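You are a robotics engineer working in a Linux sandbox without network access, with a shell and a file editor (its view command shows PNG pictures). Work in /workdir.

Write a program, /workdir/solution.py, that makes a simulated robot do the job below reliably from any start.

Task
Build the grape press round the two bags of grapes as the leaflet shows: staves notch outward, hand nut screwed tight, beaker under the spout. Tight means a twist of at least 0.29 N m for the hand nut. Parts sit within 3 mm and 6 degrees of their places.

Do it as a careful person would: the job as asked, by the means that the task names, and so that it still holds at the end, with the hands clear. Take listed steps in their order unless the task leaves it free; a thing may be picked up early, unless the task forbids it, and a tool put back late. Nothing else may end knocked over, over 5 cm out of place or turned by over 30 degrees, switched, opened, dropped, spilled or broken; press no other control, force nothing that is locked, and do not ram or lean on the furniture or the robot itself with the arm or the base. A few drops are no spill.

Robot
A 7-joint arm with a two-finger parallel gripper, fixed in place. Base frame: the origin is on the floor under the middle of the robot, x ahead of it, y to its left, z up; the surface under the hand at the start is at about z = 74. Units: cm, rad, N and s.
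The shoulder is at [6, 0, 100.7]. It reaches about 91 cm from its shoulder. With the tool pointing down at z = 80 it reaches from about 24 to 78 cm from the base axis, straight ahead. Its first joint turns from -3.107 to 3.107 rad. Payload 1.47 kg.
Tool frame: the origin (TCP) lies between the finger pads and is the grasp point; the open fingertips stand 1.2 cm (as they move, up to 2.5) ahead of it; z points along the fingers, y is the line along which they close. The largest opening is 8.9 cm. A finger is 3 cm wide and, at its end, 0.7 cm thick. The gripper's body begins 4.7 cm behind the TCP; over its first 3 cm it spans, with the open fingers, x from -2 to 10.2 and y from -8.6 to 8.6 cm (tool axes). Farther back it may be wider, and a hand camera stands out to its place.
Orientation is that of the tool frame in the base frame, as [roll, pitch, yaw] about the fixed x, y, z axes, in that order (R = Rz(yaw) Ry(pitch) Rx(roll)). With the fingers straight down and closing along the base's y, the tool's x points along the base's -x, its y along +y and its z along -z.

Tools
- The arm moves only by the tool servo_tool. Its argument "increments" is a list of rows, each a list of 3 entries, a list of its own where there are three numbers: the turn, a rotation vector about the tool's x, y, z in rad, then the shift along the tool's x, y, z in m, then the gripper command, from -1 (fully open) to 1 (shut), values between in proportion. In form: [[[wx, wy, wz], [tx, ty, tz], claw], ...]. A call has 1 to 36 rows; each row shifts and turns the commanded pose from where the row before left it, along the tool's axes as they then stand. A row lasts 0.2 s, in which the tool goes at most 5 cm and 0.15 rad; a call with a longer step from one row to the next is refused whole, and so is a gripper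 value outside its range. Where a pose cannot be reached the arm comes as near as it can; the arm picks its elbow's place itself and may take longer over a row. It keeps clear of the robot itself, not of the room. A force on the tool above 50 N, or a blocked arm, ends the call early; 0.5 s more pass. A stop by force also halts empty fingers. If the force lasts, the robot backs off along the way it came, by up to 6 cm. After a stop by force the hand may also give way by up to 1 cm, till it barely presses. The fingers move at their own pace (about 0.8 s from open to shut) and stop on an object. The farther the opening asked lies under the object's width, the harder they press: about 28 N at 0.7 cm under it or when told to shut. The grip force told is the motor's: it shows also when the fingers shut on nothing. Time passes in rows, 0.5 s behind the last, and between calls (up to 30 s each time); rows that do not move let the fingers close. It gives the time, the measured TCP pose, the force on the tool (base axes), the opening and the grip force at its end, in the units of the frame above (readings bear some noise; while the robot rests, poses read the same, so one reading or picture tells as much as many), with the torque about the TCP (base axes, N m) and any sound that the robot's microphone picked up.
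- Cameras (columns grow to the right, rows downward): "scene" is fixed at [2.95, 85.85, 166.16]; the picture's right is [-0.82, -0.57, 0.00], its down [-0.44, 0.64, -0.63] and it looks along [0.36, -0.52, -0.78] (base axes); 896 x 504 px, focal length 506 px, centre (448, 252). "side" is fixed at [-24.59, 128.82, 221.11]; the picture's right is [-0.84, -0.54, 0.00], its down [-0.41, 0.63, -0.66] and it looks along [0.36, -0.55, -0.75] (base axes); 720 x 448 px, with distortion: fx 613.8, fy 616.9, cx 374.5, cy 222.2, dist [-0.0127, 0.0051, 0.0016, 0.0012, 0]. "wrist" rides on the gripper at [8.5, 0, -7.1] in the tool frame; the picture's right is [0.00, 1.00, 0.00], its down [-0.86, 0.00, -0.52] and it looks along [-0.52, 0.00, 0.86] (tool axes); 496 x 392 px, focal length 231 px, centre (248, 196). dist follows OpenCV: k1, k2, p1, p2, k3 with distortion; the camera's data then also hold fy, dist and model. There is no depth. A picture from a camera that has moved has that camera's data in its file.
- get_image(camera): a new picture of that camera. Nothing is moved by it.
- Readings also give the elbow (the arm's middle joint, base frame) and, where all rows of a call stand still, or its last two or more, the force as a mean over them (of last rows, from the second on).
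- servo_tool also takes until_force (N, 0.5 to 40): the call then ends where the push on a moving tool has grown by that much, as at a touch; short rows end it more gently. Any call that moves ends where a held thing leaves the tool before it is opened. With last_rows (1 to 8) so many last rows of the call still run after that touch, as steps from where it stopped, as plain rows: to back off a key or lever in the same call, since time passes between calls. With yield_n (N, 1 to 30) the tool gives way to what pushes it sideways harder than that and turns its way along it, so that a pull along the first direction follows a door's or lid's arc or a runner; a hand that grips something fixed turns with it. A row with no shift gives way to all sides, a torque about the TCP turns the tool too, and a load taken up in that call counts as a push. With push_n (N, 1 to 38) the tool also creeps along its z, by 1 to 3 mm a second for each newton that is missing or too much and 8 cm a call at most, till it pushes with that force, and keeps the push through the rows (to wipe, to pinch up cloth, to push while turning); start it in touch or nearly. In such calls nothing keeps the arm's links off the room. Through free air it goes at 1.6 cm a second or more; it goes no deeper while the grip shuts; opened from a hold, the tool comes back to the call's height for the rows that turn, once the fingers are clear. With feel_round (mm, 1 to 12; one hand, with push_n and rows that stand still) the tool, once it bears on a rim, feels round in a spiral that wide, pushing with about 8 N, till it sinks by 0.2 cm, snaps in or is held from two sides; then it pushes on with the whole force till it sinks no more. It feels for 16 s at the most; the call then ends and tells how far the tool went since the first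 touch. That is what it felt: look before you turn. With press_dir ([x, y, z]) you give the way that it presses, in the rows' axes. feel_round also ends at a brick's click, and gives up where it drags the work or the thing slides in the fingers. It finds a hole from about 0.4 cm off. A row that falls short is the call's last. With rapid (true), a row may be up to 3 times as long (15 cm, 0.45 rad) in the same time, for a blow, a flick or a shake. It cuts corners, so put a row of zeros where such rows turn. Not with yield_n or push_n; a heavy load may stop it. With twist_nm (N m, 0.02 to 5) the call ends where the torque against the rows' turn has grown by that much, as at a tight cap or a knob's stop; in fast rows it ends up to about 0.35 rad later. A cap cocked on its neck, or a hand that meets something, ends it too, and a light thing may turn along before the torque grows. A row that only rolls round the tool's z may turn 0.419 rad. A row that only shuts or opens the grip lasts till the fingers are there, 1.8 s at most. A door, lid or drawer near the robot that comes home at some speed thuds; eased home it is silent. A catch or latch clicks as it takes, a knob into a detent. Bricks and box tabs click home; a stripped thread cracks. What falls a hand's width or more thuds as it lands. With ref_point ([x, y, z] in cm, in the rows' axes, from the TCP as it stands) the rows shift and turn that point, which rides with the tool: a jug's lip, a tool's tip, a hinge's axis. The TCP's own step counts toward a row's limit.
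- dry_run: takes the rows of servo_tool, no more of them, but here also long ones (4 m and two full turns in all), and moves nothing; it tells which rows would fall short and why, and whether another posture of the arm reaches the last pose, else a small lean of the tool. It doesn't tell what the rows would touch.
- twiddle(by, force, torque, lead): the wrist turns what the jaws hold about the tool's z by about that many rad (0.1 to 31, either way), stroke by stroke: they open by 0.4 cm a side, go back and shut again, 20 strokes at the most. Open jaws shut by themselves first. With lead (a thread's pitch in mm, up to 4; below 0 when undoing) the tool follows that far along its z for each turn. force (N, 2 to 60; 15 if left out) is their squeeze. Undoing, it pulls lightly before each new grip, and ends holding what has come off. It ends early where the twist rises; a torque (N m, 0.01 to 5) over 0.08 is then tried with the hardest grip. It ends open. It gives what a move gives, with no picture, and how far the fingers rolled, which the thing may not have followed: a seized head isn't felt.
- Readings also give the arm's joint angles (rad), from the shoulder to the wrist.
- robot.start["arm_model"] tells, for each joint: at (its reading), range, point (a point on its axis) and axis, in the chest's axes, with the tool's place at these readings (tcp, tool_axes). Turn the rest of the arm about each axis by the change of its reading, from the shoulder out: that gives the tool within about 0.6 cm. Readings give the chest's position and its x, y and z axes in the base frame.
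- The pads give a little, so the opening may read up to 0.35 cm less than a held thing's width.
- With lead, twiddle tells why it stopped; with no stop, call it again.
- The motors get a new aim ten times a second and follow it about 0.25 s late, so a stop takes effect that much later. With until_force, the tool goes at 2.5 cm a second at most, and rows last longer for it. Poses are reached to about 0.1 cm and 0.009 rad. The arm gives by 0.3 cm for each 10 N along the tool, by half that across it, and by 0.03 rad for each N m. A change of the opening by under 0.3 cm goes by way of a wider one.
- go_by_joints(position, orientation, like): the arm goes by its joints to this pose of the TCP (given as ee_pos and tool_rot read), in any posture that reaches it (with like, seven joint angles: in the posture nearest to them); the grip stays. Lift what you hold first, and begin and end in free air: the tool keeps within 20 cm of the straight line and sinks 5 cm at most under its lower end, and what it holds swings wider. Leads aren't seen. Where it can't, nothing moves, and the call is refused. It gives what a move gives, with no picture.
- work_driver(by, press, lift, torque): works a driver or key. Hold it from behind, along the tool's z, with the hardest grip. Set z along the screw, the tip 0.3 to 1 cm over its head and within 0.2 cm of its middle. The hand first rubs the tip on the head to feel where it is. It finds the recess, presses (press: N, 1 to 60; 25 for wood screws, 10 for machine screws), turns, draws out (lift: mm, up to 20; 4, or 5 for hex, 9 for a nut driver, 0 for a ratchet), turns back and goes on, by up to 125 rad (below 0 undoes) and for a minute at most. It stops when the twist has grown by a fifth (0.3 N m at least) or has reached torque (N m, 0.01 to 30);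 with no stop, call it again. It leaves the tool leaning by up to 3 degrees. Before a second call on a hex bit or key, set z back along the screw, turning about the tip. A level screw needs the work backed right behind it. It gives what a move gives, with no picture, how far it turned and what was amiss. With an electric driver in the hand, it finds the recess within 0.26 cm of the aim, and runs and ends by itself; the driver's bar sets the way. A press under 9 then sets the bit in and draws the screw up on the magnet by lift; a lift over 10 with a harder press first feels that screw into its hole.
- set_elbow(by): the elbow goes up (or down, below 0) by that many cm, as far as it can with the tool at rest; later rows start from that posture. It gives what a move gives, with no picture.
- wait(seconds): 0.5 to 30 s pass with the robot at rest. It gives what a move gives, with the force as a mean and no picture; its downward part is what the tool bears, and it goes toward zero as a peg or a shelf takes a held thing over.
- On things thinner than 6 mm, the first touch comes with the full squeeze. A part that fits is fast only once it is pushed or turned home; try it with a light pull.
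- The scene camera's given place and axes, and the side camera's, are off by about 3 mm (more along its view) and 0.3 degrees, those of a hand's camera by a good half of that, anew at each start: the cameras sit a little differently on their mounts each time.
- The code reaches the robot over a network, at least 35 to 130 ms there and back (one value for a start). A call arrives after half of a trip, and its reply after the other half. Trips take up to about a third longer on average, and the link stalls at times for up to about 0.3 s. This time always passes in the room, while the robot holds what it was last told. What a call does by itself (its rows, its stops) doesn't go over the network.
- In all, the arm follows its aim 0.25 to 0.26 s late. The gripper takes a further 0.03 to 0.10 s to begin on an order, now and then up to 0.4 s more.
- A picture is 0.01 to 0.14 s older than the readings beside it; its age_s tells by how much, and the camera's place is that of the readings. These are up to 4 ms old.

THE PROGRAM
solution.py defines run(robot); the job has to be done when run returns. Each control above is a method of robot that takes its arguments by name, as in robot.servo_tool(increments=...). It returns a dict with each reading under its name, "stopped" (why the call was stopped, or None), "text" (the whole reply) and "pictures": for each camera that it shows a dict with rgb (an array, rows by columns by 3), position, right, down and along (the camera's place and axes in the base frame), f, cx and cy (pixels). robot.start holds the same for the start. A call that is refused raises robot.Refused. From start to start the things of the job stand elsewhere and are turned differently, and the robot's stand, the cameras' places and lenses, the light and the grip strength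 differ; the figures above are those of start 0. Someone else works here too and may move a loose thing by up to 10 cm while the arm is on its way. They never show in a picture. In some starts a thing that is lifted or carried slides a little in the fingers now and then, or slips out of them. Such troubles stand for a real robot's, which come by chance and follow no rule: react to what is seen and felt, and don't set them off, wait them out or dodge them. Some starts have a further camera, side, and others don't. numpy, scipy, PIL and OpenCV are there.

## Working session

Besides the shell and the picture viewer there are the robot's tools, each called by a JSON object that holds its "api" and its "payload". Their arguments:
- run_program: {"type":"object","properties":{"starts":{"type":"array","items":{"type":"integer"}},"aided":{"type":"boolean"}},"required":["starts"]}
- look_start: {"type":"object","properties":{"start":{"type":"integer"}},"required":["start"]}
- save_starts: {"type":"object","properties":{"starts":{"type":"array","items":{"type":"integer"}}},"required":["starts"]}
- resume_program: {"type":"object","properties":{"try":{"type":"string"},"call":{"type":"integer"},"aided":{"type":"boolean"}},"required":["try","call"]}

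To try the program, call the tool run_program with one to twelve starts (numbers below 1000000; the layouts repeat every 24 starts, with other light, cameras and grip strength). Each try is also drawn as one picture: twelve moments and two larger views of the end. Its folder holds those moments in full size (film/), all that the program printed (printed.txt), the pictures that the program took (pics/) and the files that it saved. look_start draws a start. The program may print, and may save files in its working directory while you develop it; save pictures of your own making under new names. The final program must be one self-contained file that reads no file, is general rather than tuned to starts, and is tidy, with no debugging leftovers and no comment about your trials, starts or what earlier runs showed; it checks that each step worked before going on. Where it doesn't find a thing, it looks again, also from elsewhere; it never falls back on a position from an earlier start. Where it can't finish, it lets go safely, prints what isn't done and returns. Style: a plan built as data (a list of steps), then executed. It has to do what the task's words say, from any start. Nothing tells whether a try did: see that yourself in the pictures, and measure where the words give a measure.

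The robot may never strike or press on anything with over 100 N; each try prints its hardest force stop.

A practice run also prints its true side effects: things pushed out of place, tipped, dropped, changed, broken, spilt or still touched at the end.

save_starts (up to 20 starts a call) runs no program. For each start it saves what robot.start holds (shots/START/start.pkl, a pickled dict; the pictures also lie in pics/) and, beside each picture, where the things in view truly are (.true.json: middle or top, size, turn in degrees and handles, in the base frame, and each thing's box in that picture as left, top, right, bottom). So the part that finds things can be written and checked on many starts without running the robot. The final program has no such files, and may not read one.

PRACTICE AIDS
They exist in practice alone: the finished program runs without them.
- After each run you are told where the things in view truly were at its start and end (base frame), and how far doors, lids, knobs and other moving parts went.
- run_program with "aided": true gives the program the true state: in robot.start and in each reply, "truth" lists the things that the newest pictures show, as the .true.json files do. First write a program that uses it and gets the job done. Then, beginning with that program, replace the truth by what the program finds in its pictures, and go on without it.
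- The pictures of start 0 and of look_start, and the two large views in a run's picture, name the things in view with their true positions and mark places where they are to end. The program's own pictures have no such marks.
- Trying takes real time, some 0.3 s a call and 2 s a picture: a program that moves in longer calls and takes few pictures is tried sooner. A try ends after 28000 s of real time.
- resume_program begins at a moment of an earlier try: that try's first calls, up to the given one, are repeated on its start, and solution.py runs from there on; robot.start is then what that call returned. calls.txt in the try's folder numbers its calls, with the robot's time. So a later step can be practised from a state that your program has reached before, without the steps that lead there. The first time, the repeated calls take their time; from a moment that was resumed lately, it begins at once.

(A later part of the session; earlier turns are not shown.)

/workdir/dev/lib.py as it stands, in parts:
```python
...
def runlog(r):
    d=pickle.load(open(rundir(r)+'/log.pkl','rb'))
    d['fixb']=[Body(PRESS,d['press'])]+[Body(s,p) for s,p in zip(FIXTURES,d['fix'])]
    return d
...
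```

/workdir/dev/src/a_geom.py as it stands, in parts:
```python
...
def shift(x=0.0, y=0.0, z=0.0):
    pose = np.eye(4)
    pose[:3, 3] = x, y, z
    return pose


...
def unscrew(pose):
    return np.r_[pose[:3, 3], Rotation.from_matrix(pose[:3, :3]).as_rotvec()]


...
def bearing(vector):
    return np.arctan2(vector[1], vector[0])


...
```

```bash
cd /workdir/dev; export OMP_NUM_THREADS=1 OPENBLAS_NUM_THREADS=1; cat src/c_vision.py; python - <<'E'
from lib import *
np.set_printoptions(precision=3,suppress=True,linewidth=200)
N=shift(8.5,0,-7.1);a=np.arctan2(.52,.86);N[:3,:3]=np.array([[0,1,0],[-np.cos(a),0,-np.sin(a)],[-np.sin(a),0,np.cos(a)]]).T
for r in sorted(glob.glob('/workdir/runs/02[256]_*')):
    d=runlog(r.split('/')[-1]);e=d['log'][0];print(r[-11:],unscrew(inv(N)@d['mount']),d['press'][:3,3],round(np.degrees(bearing(d['press'][:,0])),2),e['f'],e['c'])
E
ls ../runs/026_start71/pics | head -4; cat ../runs/026_start71/pics/$(ls ../runs/026_start71/pics | grep wrist.json | sed -n 2p)
```

```text
# ---------------------------------------------------------------- laying models over pictures


def camera_pose(picture):
    pose = shift(*picture["position"])
    axes = np.array([picture["right"], picture["down"], picture["along"]]).T
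    pose[:3, :3] = Rotation.from_matrix(axes).as_matrix()
    return pose


class View:
    """A picture with its camera. `hand` is the gripper as it stands in that picture."""

    def __init__(self, picture, pose, hand=None):
        self.rgb, self.pose, self.hand = picture["rgb"], pose, hand
        self.focal = picture["f"]
        self.centre = np.array([picture["cx"], picture["cy"]]) - 0.5
        self.size = np.array(self.rgb.shape[1::-1])
        self.smooth = cv2.GaussianBlur(np.float32(self.rgb), (0, 0), 0.6)
        tone = 24 * np.sqrt(self.smooth + 16)
        self.slope_x = cv2.Scharr(tone, cv2.CV_32F, 1, 0, scale=1 / 32)
        self.slope_y = cv2.Scharr(tone, cv2.CV_32F, 0, 1, scale=1 / 32)
        self.free = np.zeros(self.rgb.shape[:2], np.uint8)
        self.free[3:-3, 3:-3] = 1
        self.edge_maps = {}
        if hand:
            covered = self.cover(hand)
            self.free[cv2.dilate(covered, np.ones((7, 7), np.uint8)) > 0] = 0

    @property
    def eye(self):
        return self.pose[:3, 3]

    def project(self, points):
        local = (points - self.eye) @ self.pose[:3, :3]
        return self.centre + self.focal * local[..., :2] / np.maximum(local[..., 2:], 0.05)

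    def on_plane(self, pixels, height):
        """Where the rays of some pixels meet a level plane."""
        pixels = np.atleast_2d(pixels)
        rays = np.c_[(pixels - self.centre) / self.focal, np.ones(len(pixels))] @ self.pose[:3, :3].T
        return self.eye + rays * (height - self.eye[2]) / np.minimum(rays[:, 2:], -0.01)

    def cells(self, pixels):
        """Row and column of pixels, kept inside the picture."""
        whole = np.clip(pixels + 0.5, 0, self.size - 1).astype(np.int32)
        return whole[..., 1], whole[..., 0]

    def shows(self, points):
        return self.free[self.cells(self.project(points))] > 0

    def cover(self, body):
        """The mask of the pixels that a body covers."""
        mask = np.zeros(self.rgb.shape[:2], np.uint8)
        for solid in body.shape.solids:
            corners = moved(body.pose, solid)
            if ((corners - self.eye) @ self.pose[:3, 2]).min() > 1:
                cv2.fillConvexPoly(mask, cv2.convexHull(np.int32(np.round(self.project(corners)))), 1)
        return mask

    def unexplained(self, bodies):
        """The same view with the edges of some bodies blanked out, and all of the leaflet."""
        view = copy(self)
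        view.ridges, view.free, view.edge_maps = self.ridges, self.free.copy(), {}
        for body in bodies:
            shape = body.shape
            chosen = self.visible(shape, body.pose, bodies)
            ends = [self.project(moved(body.pose, (shape.points + side * shape.spans)[chosen])) for side in (-0.5, 0.5)]
            cv2.polylines(view.free, list(np.int32(np.round(np.stack(ends, axis=1)))), False, 0, 2)
            if shape is LEAFLET:
                view.free[self.cover(body) > sum(self.cover(other) for other in bodies if other is not body)] = 0
        return view

    def visible(self, shape, pose, others=()):
        """The numbers of a shape's edge points that this view should show."""
        chosen = shape.seen_from(moved(inv(pose), self.eye))
        chosen = chosen[self.shows(moved(pose, shape.points[chosen]))]
        sight = unit(pose[:3, 3] - self.eye)
        for other in others:
            aside = norm(np.cross(sight, other.pose[:3, 3] - self.eye))
            if aside < shape.radius + other.shape.radius:
                back = inv(other.pose)
                points = moved(back @ pose, shape.points[chosen])
                chosen = chosen[~other.shape.hides(points, moved(back, self.eye), -0.08)]
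        return chosen

    @cached_property
    def hues(self):
        """The logarithms of red and blue over green."""
        return np.log((self.smooth[..., ::2] + 8) / (self.smooth[..., 1:2] + 8))

    @cached_property
    def ridges(self):
        """For each of eight slants, how distinct (0 to 1) an edge of that slant is at each pixel."""
        layers = []
        for slant in np.arange(8) * pi / 8:
            nx, ny = float(-np.sin(slant)), float(np.cos(slant))
            slope = self.slope_x * nx + self.slope_y * ny
            layers.append(np.sqrt(cv2.transform(slope * slope, np.ones((1, 3)))))
        ridges = []
        for k, across in enumerate(layers):
            step = 2.5 * np.array([-np.sin(k * pi / 8), np.cos(k * pi / 8)])
            sides = [cv2.warpAffine(across, np.c_[np.eye(2), side * step], tuple(self.size)) for side in (-1, 1)]
            rise = np.maximum(across - np.maximum((sides[0] + sides[1]) / 2, 2 * layers[k - 4]), 0)
            ridges.append(np.uint8(255 * rise ** 2 / (rise ** 2 + 5.0 ** 2)) * self.free)
        return np.array(ridges)

    def edge_map(self, blur):
        """The ridges, spread over some pixels. It is zero only where the picture shows nothing."""
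        if blur not in self.edge_maps:
            layers = []
            for layer in self.ridges:
                best = np.maximum(layer, 1)
                for k in range(1, blur + 1):
                    layer = cv2.dilate(layer, cv2.getStructuringElement(k % 2, (3, 3)))
                    best = np.maximum(best, cv2.convertScaleAbs(layer, alpha=1 - (k / (blur + 0.7)) ** 2))
                layers.append(best * self.free)
            self.edge_maps[blur] = np.array(layers)
        return self.edge_maps[blur]

    def find_edges(self, points, spans, reach):
        """Seeks an edge within `reach` pixels across each stretch of a model's edge.

        Gives where it is, its normal, how distinct it is (0 to 1) and the stretch's length.
        """
        pixels = self.project(points)
        along = self.project(points + spans / 2) - self.project(points - spans / 2)
        normals = unit(along) @ [[0, 1], [-1, 0]]
        offsets = np.arange(-reach - 2.5, reach + 2.6, 0.5)
        grid = np.float32(pixels[:, None] + offsets[:, None] * normals[:, None])
        sx, sy = (cv2.remap(s, grid, None, cv2.INTER_CUBIC) for s in (self.slope_x, self.slope_y))
        nx, ny = np.float32(normals.T[:, :, None, None])
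        across, askew = norm(sx * nx + sy * ny, axis=2), norm(sx * ny - sy * nx, axis=2)
        peak, before, after = across[:, 5:-5], across[:, 4:-6], across[:, 6:-4]
        rise = peak - np.maximum(np.minimum(across[:, :-10], across[:, 10:]), 1.5 * askew[:, 5:-5])
        rise = np.maximum(rise, 0) * ((peak >= before) & (peak > after))
        quality = rise ** 2 / (rise ** 2 + 4.0 ** 2)
        merit = rise / (rise + 12) * np.exp(-0.5 * (offsets[5:-5] / (0.8 * reach)) ** 2)
        best = np.arange(len(points)), merit.argmax(axis=1)
        bend = np.maximum(2 * peak[best] - before[best] - after[best], 1e-6)
        offset = offsets[5:-5][best[1]] + np.clip(0.25 * (after[best] - before[best]) / bend, -0.25, 0.25)
        return pixels + offset[:, None] * normals, normals, quality[best], norm(along, axis=1)

    def misfit(self, points, found, normals):
        """How far points lie from their edges in pixels, and its slope as each point moves."""
        local = (points - self.eye) @ self.pose[:3, :3]
        depth = np.maximum(local[:, 2:], 0.05)
        slope = np.c_[normals, -np.sum(normals * local[:, :2] / depth, axis=1)] * self.focal / depth
        return np.sum((self.project(points) - found) * normals, axis=1), slope @ self.pose[:3, :3].T


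def slopes_in(frame, points, slope):
    """The slopes of a misfit as its points are shifted and turned along a frame's axes."""
    local = slope @ frame[:3, :3]
    return np.c_[local, np.cross(moved(inv(frame), points), local)]


def match_edges(view, shape, pose, chosen, reach):
    points = shape.points[chosen]
    found, normals, quality, length = view.find_edges(
        moved(pose, points), shape.spans[chosen] @ pose[:3, :3].T, reach)
    return points, found, normals, quality, np.minimum(length / 4, 1)


def fit(shape, pose, views, reaches=(5, 3, 2, 1.5), others=(), leeway=(1, 1, 1, 0.3, 0.3, 0.3),
        frame=None):
    """Moves a pose till the shape's edges lie on those of the pictures.

    `leeway` tells how far the pose may be off, along and about the axes of `frame`.
    """
    frame = shift(*pose[:3, 3]) if frame is None else frame
    first, in_frame, stiffness = frame, inv(frame) @ pose, np.diag(1 / np.square(leeway))
    for reach in reaches:
        chosen = [(view, view.visible(shape, pose, others)) for view in views]
        matches = [(view, *match_edges(view, shape, pose, c, reach)) for view, c in chosen if len(c)]
        for spread in (0.6 * reach, 0.4 * reach, 0.3 * reach):
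            normal, pull = stiffness.copy(), stiffness @ unscrew(inv(first) @ frame)
            for view, points, found, normals, quality, share in matches:
                points = moved(pose, points)
                error, slope = view.misfit(points, found, normals)
                rows = slopes_in(frame, points, slope)
                weight = quality * share / (1 + (error / spread) ** 2) ** 2 / (0.5 * reach) ** 2
                normal += rows.T @ (rows * weight[:, None])
                pull += rows.T @ (weight * error)
            frame = frame @ screw(-np.linalg.solve(normal, pull))
            pose = frame @ in_frame
    return pose


def borne_out(shape, pose, views, others):
    """For each view, the normals and lengths of a shape's visible edges, and how well (0 to 1) each shows."""
    for view in views:
        chosen = view.visible(shape, pose, others)
        if len(chosen):
            points, found, normals, quality, share = match_edges(view, shape, pose, chosen, 2)
            error = view.misfit(moved(pose, points), found, normals)[0]
            blur = np.hypot(0.9, 0.06 * view.focal / norm(pose[:3, 3] - view.eye))
            yield normals, share, quality * np.exp(-0.5 * (error / blur) ** 2)


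def support(shape, pose, views, others=()):
    """The share of the shape's visible edges that the pictures bear out, all slants counting alike."""
    borne, total = 0.0, 1.0
    for normals, share, shown in borne_out(shape, pose, views, others):
        borne += abs(np.linalg.det(normals.T * share * shown @ normals)) ** 0.5
        total += abs(np.linalg.det(normals.T * share @ normals)) ** 0.5
    return borne / total


def evidence(shape, pose, views, others):
    """A score to tell like poses apart: edges that show count for a pose, missing ones against it."""
    return sum(share @ (shown - 0.4) for _, share, shown in borne_out(shape, pose, views, others))
022_start48 [ 0.41  -0.163 -0.269 -0.004 -0.004  0.005] [46.475 32.823 73.999] -90.31 230.7 [248. 196.]
022_start49 [-0.019 -0.234 -0.228 -0.    -0.    -0.001] [56.079 -9.696 74.001] -134.99 230.7 [248. 196.]
022_start50 [ 0.061 -0.175  0.083 -0.001  0.003  0.   ] [34.425 45.47  73.995] -44.74 230.7 [248. 196.]
022_start51 [ 0.05  -0.213  0.137 -0.001 -0.003  0.   ] [56.479 22.824 74.005] -90.18 230.7 [248. 196.]
022_start52 [-0.029 -0.067 -0.106 -0.001 -0.001  0.004] [ 59.602 -27.374  74.004] -135.19 230.7 [248. 196.]
022_start53 [-0.087 -0.021  0.065  0.002 -0.003  0.004] [51.5   32.831 73.997] -90.09 230.7 [248. 196.]
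022_start54 [-0.028  0.013  0.076 -0.003 -0.001 -0.002] [ 49.015 -23.825  73.983] -134.81 230.7 [248. 196.]
022_start55 [ 0.086 -0.129  0.036 -0.     0.004 -0.002] [ 56.053 -23.81   73.998] -134.86 230.7 [248. 196.]
025_start56 [ 0.039  0.062  0.045 -0.002 -0.     0.   ] [51.468 27.837 73.985] -90.14 230.7 [248. 196.]
025_start57 [-0.018 -0.001 -0.074 -0.003 -0.001 -0.001] [ 52.527 -13.228  73.995] -135.06 230.7 [248. 196.]
025_start58 [ 0.169 -0.185  0.231 -0.005 -0.004  0.005] [ 59.601 -27.364  74.004] -135.26 230.7 [248. 196.]
025_start59 [-0.041 -0.077  0.236  0.001  0.002 -0.001] [34.428 45.473 73.993] -45.09 230.7 [248. 196.]
025_start60 [-0.008  0.13   0.022 -0.    -0.003  0.001] [46.478 22.82  73.989] -90.17 230.7 [248. 196.]
025_start61 [ 0.031 -0.226 -0.182 -0.002  0.001  0.001] [51.481 22.832 74.003] -89.9 230.7 [248. 196.]
025_start62 [-0.011 -0.013 -0.103  0.001 -0.005  0.004] [51.491 32.829 73.99 ] -90.26 230.7 [248. 196.]
025_start63 [ 0.013  0.083  0.265 -0.    -0.    -0.001] [ 52.53  -27.371  73.994] -134.88 230.7 [248. 196.]
026_start64 [ 0.12  -0.121 -0.025  0.002  0.     0.002] [46.55  37.703 74.014] -90.12 230.7 [248. 196.]
026_start65 [-0.006 -0.008  0.068 -0.001  0.002 -0.001] [56.466 17.831 73.994] -89.79 230.7 [248. 196.]
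026_start66 [-0.134 -0.004 -0.266 -0.002 -0.003  0.003] [56.509 17.794 73.991] -90.04 230.7 [248. 196.]
026_start67 [ 0.03   0.039 -0.18  -0.003 -0.004  0.004] [56.492 27.844 73.992] -90.07 230.7 [248. 196.]
026_start68 [ 0.087  0.053  0.149 -0.003 -0.002  0.007] [ 59.616 -20.29   73.994] -135.33 230.7 [248. 196.]
026_start69 [-0.066 -0.081 -0.282 -0.001  0.001  0.001] [66.501 17.847 73.999] -90.1 230.7 [248. 196.]
026_start70 [-0.216 -0.09  -0.015 -0.005  0.003 -0.001] [ 52.595 -20.121  73.973] -134.95 230.7 [248. 196.]
026_start71 [-0.021 -0.094 -0.093 -0.002  0.006  0.001] [ 56.019 -23.675  73.987] -135.13 230.7 [248. 196.]
000_scene.json
000_scene.png
000_side.json
000_side.png
{"position": [62.22, -11.83, 110.24], "right": [0.8986, -0.4387, 0.0017], "down": [-0.376, -0.7683, 0.518], "along": [-0.226, -0.4661, -0.8554], "f": 230.7, "cx": 248.0, "cy": 196.0, "age_s": 0.05}
```

```bash
cd /workdir; ls dev dev/src runs | head -120; wc -l dev/src/*
```

```text
dev:
D0.npy
bags.py
collect.py
debug.py
drop.py
ed.py
ev.py
ex1.py
ex_base.py
fix.pkl
fuzz.py
fz.sh
kin.py
lg.sh
lib.py
m1.py
m2.py
m3.py
meas.py
mk.sh
mkr.py
mock.py
par.sh
sm.sh
src
src_old1
src_old2
src_old3
src_old4
t1.py
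t10.py
t11.py
t12.py
t13.py
t14.py
t15.py
t16.py
t17.py
t18.py
t19.py
t2.py
t20.py
t21.py
t22.py
t23.py
t24.py
t25.py
t26.py
t27.py
t3.py
t4.py
t5.py
t6.py
t7.py
t8.py
t9.py
torque.py
tumble.py
u.py
x_drag.py
x_hand.py

dev/src:
a_geom.py
b_models.py
bb_kinds.py
c_vision.py
d_search.py
dd_scene.py
e_arm.py
f_plan.py
g_job.py

runs:
002_start1
004_start0
005_start0
006_start0
007_start24
007_start25
008_start24
008_start25
008_start26
008_start27
008_start28
008_start29
008_start30
008_start31
008_start32
008_start33
008_start34
008_start35
009_start36
009_start37
009_start38
009_start39
009_start40
009_start41
009_start42
009_start43
009_start44
009_start45
009_start46
009_start47
010_start39
011_start39
012_start39
013_start32
013_start36
013_start39
014_start32
015_start32
016_start29
016_start32
016_start36
016_start39
017_start26
017_start29
017_start33
   227 dev/src/a_geom.py
   116 dev/src/b_models.py
   158 dev/src/bb_kinds.py
   214 dev/src/c_vision.py
   113 dev/src/d_search.py
   225 dev/src/dd_scene.py
   132 dev/src/e_arm.py
   322 dev/src/f_plan.py
   537 dev/src/g_job.py
  2044 total
```

```bash
cd /workdir/dev; cat src/c_vision.py src/d_search.py
```

```text
# ---------------------------------------------------------------- laying models over pictures


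def camera_pose(picture):
    pose = shift(*picture["position"])
    axes = np.array([picture["right"], picture["down"], picture["along"]]).T
    pose[:3, :3] = Rotation.from_matrix(axes).as_matrix()
    return pose


class View:
    """A picture with its camera. `hand` is the gripper as it stands in that picture."""

    def __init__(self, picture, pose, hand=None):
        self.rgb, self.pose, self.hand = picture["rgb"], pose, hand
        self.focal = picture["f"]
        self.centre = np.array([picture["cx"], picture["cy"]]) - 0.5
        self.size = np.array(self.rgb.shape[1::-1])
        self.smooth = cv2.GaussianBlur(np.float32(self.rgb), (0, 0), 0.6)
        tone = 24 * np.sqrt(self.smooth + 16)
        self.slope_x = cv2.Scharr(tone, cv2.CV_32F, 1, 0, scale=1 / 32)
        self.slope_y = cv2.Scharr(tone, cv2.CV_32F, 0, 1, scale=1 / 32)
        self.free = np.zeros(self.rgb.shape[:2], np.uint8)
        self.free[3:-3, 3:-3] = 1
        self.edge_maps = {}
        if hand:
            covered = self.cover(hand)
            self.free[cv2.dilate(covered, np.ones((7, 7), np.uint8)) > 0] = 0

    @property
    def eye(self):
        return self.pose[:3, 3]

    def project(self, points):
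        local = (points - self.eye) @ self.pose[:3, :3]
        return self.centre + self.focal * local[..., :2] / np.maximum(local[..., 2:], 0.05)

    def on_plane(self, pixels, height):
        """Where the rays of some pixels meet a level plane."""
        pixels = np.atleast_2d(pixels)
        rays = np.c_[(pixels - self.centre) / self.focal, np.ones(len(pixels))] @ self.pose[:3, :3].T
        return self.eye + rays * (height - self.eye[2]) / np.minimum(rays[:, 2:], -0.01)

    def cells(self, pixels):
        """Row and column of pixels, kept inside the picture."""
        whole = np.clip(pixels + 0.5, 0, self.size - 1).astype(np.int32)
        return whole[..., 1], whole[..., 0]

    def shows(self, points):
        return self.free[self.cells(self.project(points))] > 0

    def cover(self, body):
        """The mask of the pixels that a body covers."""
        mask = np.zeros(self.rgb.shape[:2], np.uint8)
        for solid in body.shape.solids:
            corners = moved(body.pose, solid)
            if ((corners - self.eye) @ self.pose[:3, 2]).min() > 1:
                cv2.fillConvexPoly(mask, cv2.convexHull(np.int32(np.round(self.project(corners)))), 1)
        return mask

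    def unexplained(self, bodies):
        """The same view with the edges of some bodies blanked out, and all of the leaflet."""
        view = copy(self)
        view.ridges, view.free, view.edge_maps = self.ridges, self.free.copy(), {}
        for body in bodies:
            shape = body.shape
            chosen = self.visible(shape, body.pose, bodies)
            ends = [self.project(moved(body.pose, (shape.points + side * shape.spans)[chosen])) for side in (-0.5, 0.5)]
            cv2.polylines(view.free, list(np.int32(np.round(np.stack(ends, axis=1)))), False, 0, 2)
            if shape is LEAFLET:
                view.free[self.cover(body) > sum(self.cover(other) for other in bodies if other is not body)] = 0
        return view

    def visible(self, shape, pose, others=()):
        """The numbers of a shape's edge points that this view should show."""
        chosen = shape.seen_from(moved(inv(pose), self.eye))
        chosen = chosen[self.shows(moved(pose, shape.points[chosen]))]
        sight = unit(pose[:3, 3] - self.eye)
        for other in others:
            aside = norm(np.cross(sight, other.pose[:3, 3] - self.eye))
            if aside < shape.radius + other.shape.radius:
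                back = inv(other.pose)
                points = moved(back @ pose, shape.points[chosen])
                chosen = chosen[~other.shape.hides(points, moved(back, self.eye), -0.08)]
        return chosen

    @cached_property
    def hues(self):
        """The logarithms of red and blue over green."""
        return np.log((self.smooth[..., ::2] + 8) / (self.smooth[..., 1:2] + 8))

    @cached_property
    def ridges(self):
        """For each of eight slants, how distinct (0 to 1) an edge of that slant is at each pixel."""
        layers = []
        for slant in np.arange(8) * pi / 8:
            nx, ny = float(-np.sin(slant)), float(np.cos(slant))
            slope = self.slope_x * nx + self.slope_y * ny
            layers.append(np.sqrt(cv2.transform(slope * slope, np.ones((1, 3)))))
        ridges = []
        for k, across in enumerate(layers):
            step = 2.5 * np.array([-np.sin(k * pi / 8), np.cos(k * pi / 8)])
            sides = [cv2.warpAffine(across, np.c_[np.eye(2), side * step], tuple(self.size)) for side in (-1, 1)]
            rise = np.maximum(across - np.maximum((sides[0] + sides[1]) / 2, 2 * layers[k - 4]), 0)
            ridges.append(np.uint8(255 * rise ** 2 / (rise ** 2 + 5.0 ** 2)) * self.free)
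        return np.array(ridges)

    def edge_map(self, blur):
        """The ridges, spread over some pixels. It is zero only where the picture shows nothing."""
        if blur not in self.edge_maps:
            layers = []
            for layer in self.ridges:
                best = np.maximum(layer, 1)
                for k in range(1, blur + 1):
                    layer = cv2.dilate(layer, cv2.getStructuringElement(k % 2, (3, 3)))
                    best = np.maximum(best, cv2.convertScaleAbs(layer, alpha=1 - (k / (blur + 0.7)) ** 2))
                layers.append(best * self.free)
            self.edge_maps[blur] = np.array(layers)
        return self.edge_maps[blur]

    def find_edges(self, points, spans, reach):
        """Seeks an edge within `reach` pixels across each stretch of a model's edge.

        Gives where it is, its normal, how distinct it is (0 to 1) and the stretch's length.
        """
        pixels = self.project(points)
        along = self.project(points + spans / 2) - self.project(points - spans / 2)
        normals = unit(along) @ [[0, 1], [-1, 0]]
        offsets = np.arange(-reach - 2.5, reach + 2.6, 0.5)
        grid = np.float32(pixels[:, None] + offsets[:, None] * normals[:, None])
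        sx, sy = (cv2.remap(s, grid, None, cv2.INTER_CUBIC) for s in (self.slope_x, self.slope_y))
        nx, ny = np.float32(normals.T[:, :, None, None])
        across, askew = norm(sx * nx + sy * ny, axis=2), norm(sx * ny - sy * nx, axis=2)
        peak, before, after = across[:, 5:-5], across[:, 4:-6], across[:, 6:-4]
        rise = peak - np.maximum(np.minimum(across[:, :-10], across[:, 10:]), 1.5 * askew[:, 5:-5])
        rise = np.maximum(rise, 0) * ((peak >= before) & (peak > after))
        quality = rise ** 2 / (rise ** 2 + 4.0 ** 2)
        merit = rise / (rise + 12) * np.exp(-0.5 * (offsets[5:-5] / (0.8 * reach)) ** 2)
        best = np.arange(len(points)), merit.argmax(axis=1)
        bend = np.maximum(2 * peak[best] - before[best] - after[best], 1e-6)
        offset = offsets[5:-5][best[1]] + np.clip(0.25 * (after[best] - before[best]) / bend, -0.25, 0.25)
        return pixels + offset[:, None] * normals, normals, quality[best], norm(along, axis=1)

    def misfit(self, points, found, normals):
        """How far points lie from their edges in pixels, and its slope as each point moves."""
        local = (points - self.eye) @ self.pose[:3, :3]
        depth = np.maximum(local[:, 2:], 0.05)
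        slope = np.c_[normals, -np.sum(normals * local[:, :2] / depth, axis=1)] * self.focal / depth
        return np.sum((self.project(points) - found) * normals, axis=1), slope @ self.pose[:3, :3].T


def slopes_in(frame, points, slope):
    """The slopes of a misfit as its points are shifted and turned along a frame's axes."""
    local = slope @ frame[:3, :3]
    return np.c_[local, np.cross(moved(inv(frame), points), local)]


def match_edges(view, shape, pose, chosen, reach):
    points = shape.points[chosen]
    found, normals, quality, length = view.find_edges(
        moved(pose, points), shape.spans[chosen] @ pose[:3, :3].T, reach)
    return points, found, normals, quality, np.minimum(length / 4, 1)


def fit(shape, pose, views, reaches=(5, 3, 2, 1.5), others=(), leeway=(1, 1, 1, 0.3, 0.3, 0.3),
        frame=None):
    """Moves a pose till the shape's edges lie on those of the pictures.

    `leeway` tells how far the pose may be off, along and about the axes of `frame`.
    """
    frame = shift(*pose[:3, 3]) if frame is None else frame
    first, in_frame, stiffness = frame, inv(frame) @ pose, np.diag(1 / np.square(leeway))
    for reach in reaches:
        chosen = [(view, view.visible(shape, pose, others)) for view in views]
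        matches = [(view, *match_edges(view, shape, pose, c, reach)) for view, c in chosen if len(c)]
        for spread in (0.6 * reach, 0.4 * reach, 0.3 * reach):
            normal, pull = stiffness.copy(), stiffness @ unscrew(inv(first) @ frame)
            for view, points, found, normals, quality, share in matches:
                points = moved(pose, points)
                error, slope = view.misfit(points, found, normals)
                rows = slopes_in(frame, points, slope)
                weight = quality * share / (1 + (error / spread) ** 2) ** 2 / (0.5 * reach) ** 2
                normal += rows.T @ (rows * weight[:, None])
                pull += rows.T @ (weight * error)
            frame = frame @ screw(-np.linalg.solve(normal, pull))
            pose = frame @ in_frame
    return pose


def borne_out(shape, pose, views, others):
    """For each view, the normals and lengths of a shape's visible edges, and how well (0 to 1) each shows."""
    for view in views:
        chosen = view.visible(shape, pose, others)
        if len(chosen):
            points, found, normals, quality, share = match_edges(view, shape, pose, chosen, 2)
            error = view.misfit(moved(pose, points), found, normals)[0]
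            blur = np.hypot(0.9, 0.06 * view.focal / norm(pose[:3, 3] - view.eye))
            yield normals, share, quality * np.exp(-0.5 * (error / blur) ** 2)


def support(shape, pose, views, others=()):
    """The share of the shape's visible edges that the pictures bear out, all slants counting alike."""
    borne, total = 0.0, 1.0
    for normals, share, shown in borne_out(shape, pose, views, others):
        borne += abs(np.linalg.det(normals.T * share * shown @ normals)) ** 0.5
        total += abs(np.linalg.det(normals.T * share @ normals)) ** 0.5
    return borne / total


def evidence(shape, pose, views, others):
    """A score to tell like poses apart: edges that show count for a pose, missing ones against it."""
    return sum(share @ (shown - 0.4) for _, share, shown in borne_out(shape, pose, views, others))


# ---------------------------------------------------------------- searching pictures for a shape


@cache
def sketches(shape):
    """For each line of sight, both ends of some short stretches of the edges that show."""
    table = []
    for sight in SIGHTS:
        seen = shape.seen_from(shape.middle + 35 * sight)
        seen = seen if len(seen) else np.arange(len(shape.points))
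        run = np.cumsum(norm(np.cross(shape.spans[seen], sight), axis=1))
        seen = seen[np.searchsorted(run, (np.arange(48) + 0.5) / 48 * run[-1])]
        table.append(np.vstack([shape.points[seen], shape.points[seen] + 0.2 * unit(shape.spans[seen])]))
    return np.float32(table).swapaxes(1, 2).copy()


def likeness(shape, poses, views, blur):
    """A quick score for many poses: how well edges within `blur` pixels match their sketches."""
    score, count = np.zeros(len(poses)), np.zeros(len(poses))
    middles = poses[:, :3, :3] @ shape.middle + poses[:, :3, 3]
    for view in views:
        shown = np.flatnonzero(view.shows(middles) & (norm(middles - view.eye, axis=1) < 0.26 * view.focal))
        for first in range(0, len(shown), 4000):
            some = shown[first:first + 4000]
            local = np.float32(inv(view.pose) @ poses[some])
            sight = np.einsum("ni,nij->nj", view.eye - middles[some], poses[some, :3, :3])
            ends = local[:, :3, :3] @ sketches(shape)[(sight @ SIGHTS.T).argmax(axis=1)] + local[:, :3, 3:]
            u, v = (ends[:, k] / ends[:, 2] * view.focal + float(view.centre[k] + 0.5) for k in (0, 1))
            slant = np.int32(np.arctan2(v[:, 48:] - v[:, :48], u[:, 48:] - u[:, :48]) * (8 / pi) + 8.5) & 7
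            found = view.edge_map(blur)[slant, np.int32(np.clip(v[:, :48], 0, view.size[1] - 1)),
                                        np.int32(np.clip(u[:, :48], 0, view.size[0] - 1))]
            score[some] += found.sum(axis=1) / 255
            count[some] += np.count_nonzero(found, axis=1)
    return score / (count + 12)


def scatter(spots, rests, yaws):
    """All poses made of a spot, a way to rest and a turn about the upright."""
    stances = np.array([turn(z=yaw) @ rest for rest in rests for yaw in yaws])
    poses = np.tile(stances, (len(spots), 1, 1))
    poses[:, :3, 3] += np.repeat(spots, len(stances), axis=0)
    return poses


def leaders(shape, poses, scores, count, spacing):
    """The best poses that differ from each other."""
    order = np.argsort(-scores)[:3000]
    marks = poses[order, :3, :3] @ np.array([shape.low, shape.high]).T + poses[order, :3, 3:]
    marks, chosen = marks.reshape(-1, 6), []
    while len(order) and len(chosen) < count:
        chosen.append(order[0])
        far = norm(marks - marks[0], axis=1) > spacing
        order, marks = order[far], marks[far]
    return poses[chosen]


def search(shape, poses, views, count=6, blur=5, stray=(0.5, 0.5, 0.4, 0.1, 0.1, 0.1)):
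    """Picks the likeliest of some rough poses and betters each by trying others around it."""
    random = np.random.default_rng(0)
    poses = leaders(shape, poses, likeness(shape, poses, views, blur), 6 * count, 2.5)
    for size, blur in ((1, blur), (0.7, 3), (0.45, 2), (0.3, 2)):
        six = random.normal(size=(len(poses), 70, 6)) * stray * size
        six[:, 0] = 0
        tries = np.repeat(poses[:, None], 70, axis=1)
        spins = Rotation.from_rotvec(six[..., 3:].reshape(-1, 3)).as_matrix().reshape(-1, 70, 3, 3)
        turned = spins @ tries[..., :3, :3]
        tries[..., :3, 3] += six[..., :3] + (tries[..., :3, :3] - turned) @ shape.middle
        tries[..., :3, :3] = turned
        scores = likeness(shape, tries.reshape(-1, 4, 4), views, blur).reshape(-1, 70)
        poses = tries[np.arange(len(poses)), scores.argmax(axis=1)]
    return leaders(shape, poses, scores.max(axis=1), count, 2.0)


def lattice(middle, half, step, heights=(TABLE,)):
    steps = np.arange(-half, half + step / 2, step)
    return np.array([(middle[0] + x, middle[1] + y, z) for x, y, z in product(steps, steps, heights)])


def red_patch(view):
    """Where the largest red patch lies at the height of the press's bowl, and its area in cm2."""
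    red, green, blue = np.moveaxis(view.smooth, 2, 0)
    mask = np.uint8((red > 1.9 * green + 10) & (red > 1.6 * blue) & (green < 1.4 * blue + 12)) * view.free
    mask = cv2.morphologyEx(mask, cv2.MORPH_CLOSE, np.ones((7, 7), np.uint8))
    count, _, stats, middles = cv2.connectedComponentsWithStats(mask)
    if count < 2:
        return None, 0
    largest = 1 + stats[1:, 4].argmax()
    place = view.on_plane(middles[largest], TABLE + 7.5)[0]
    return place, stats[largest, 4] * (norm(place - view.eye) / view.focal) ** 2


def calibrate(shape, pose, views):
    """Fits a standing shape's pose together with how the hand camera sits on its mount."""
    stiffness = 1 / np.square([1, 1, 0.01, 3e-4, 3e-4, 0.3] + [0.2] * 3 + [0.004] * 3)
    total = np.zeros(12)
    for reach in (4, 3, 3, 2, 2, 1.5, 1.5, 1, 1, 1):
        normal, pull = np.diag(stiffness), stiffness * total
        for view in views:
            points, found, normals, quality, share = match_edges(view, shape, pose, view.visible(shape, pose), reach)
            points = moved(pose, points)
            error, slope = view.misfit(points, found, normals)
            rows = np.c_[slopes_in(pose, points, slope), -slopes_in(view.pose, points, slope)]
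            weight = quality * share / (1 + (2 * error / reach) ** 2)
            normal += rows.T @ (rows * weight[:, None])
            pull += rows.T @ (weight * error)
        step = -np.linalg.solve(normal, pull)
        total += step
        pose = pose @ screw(step[:6])
        for view in views:
            view.pose = view.pose @ screw(step[6:])
    return pose
```

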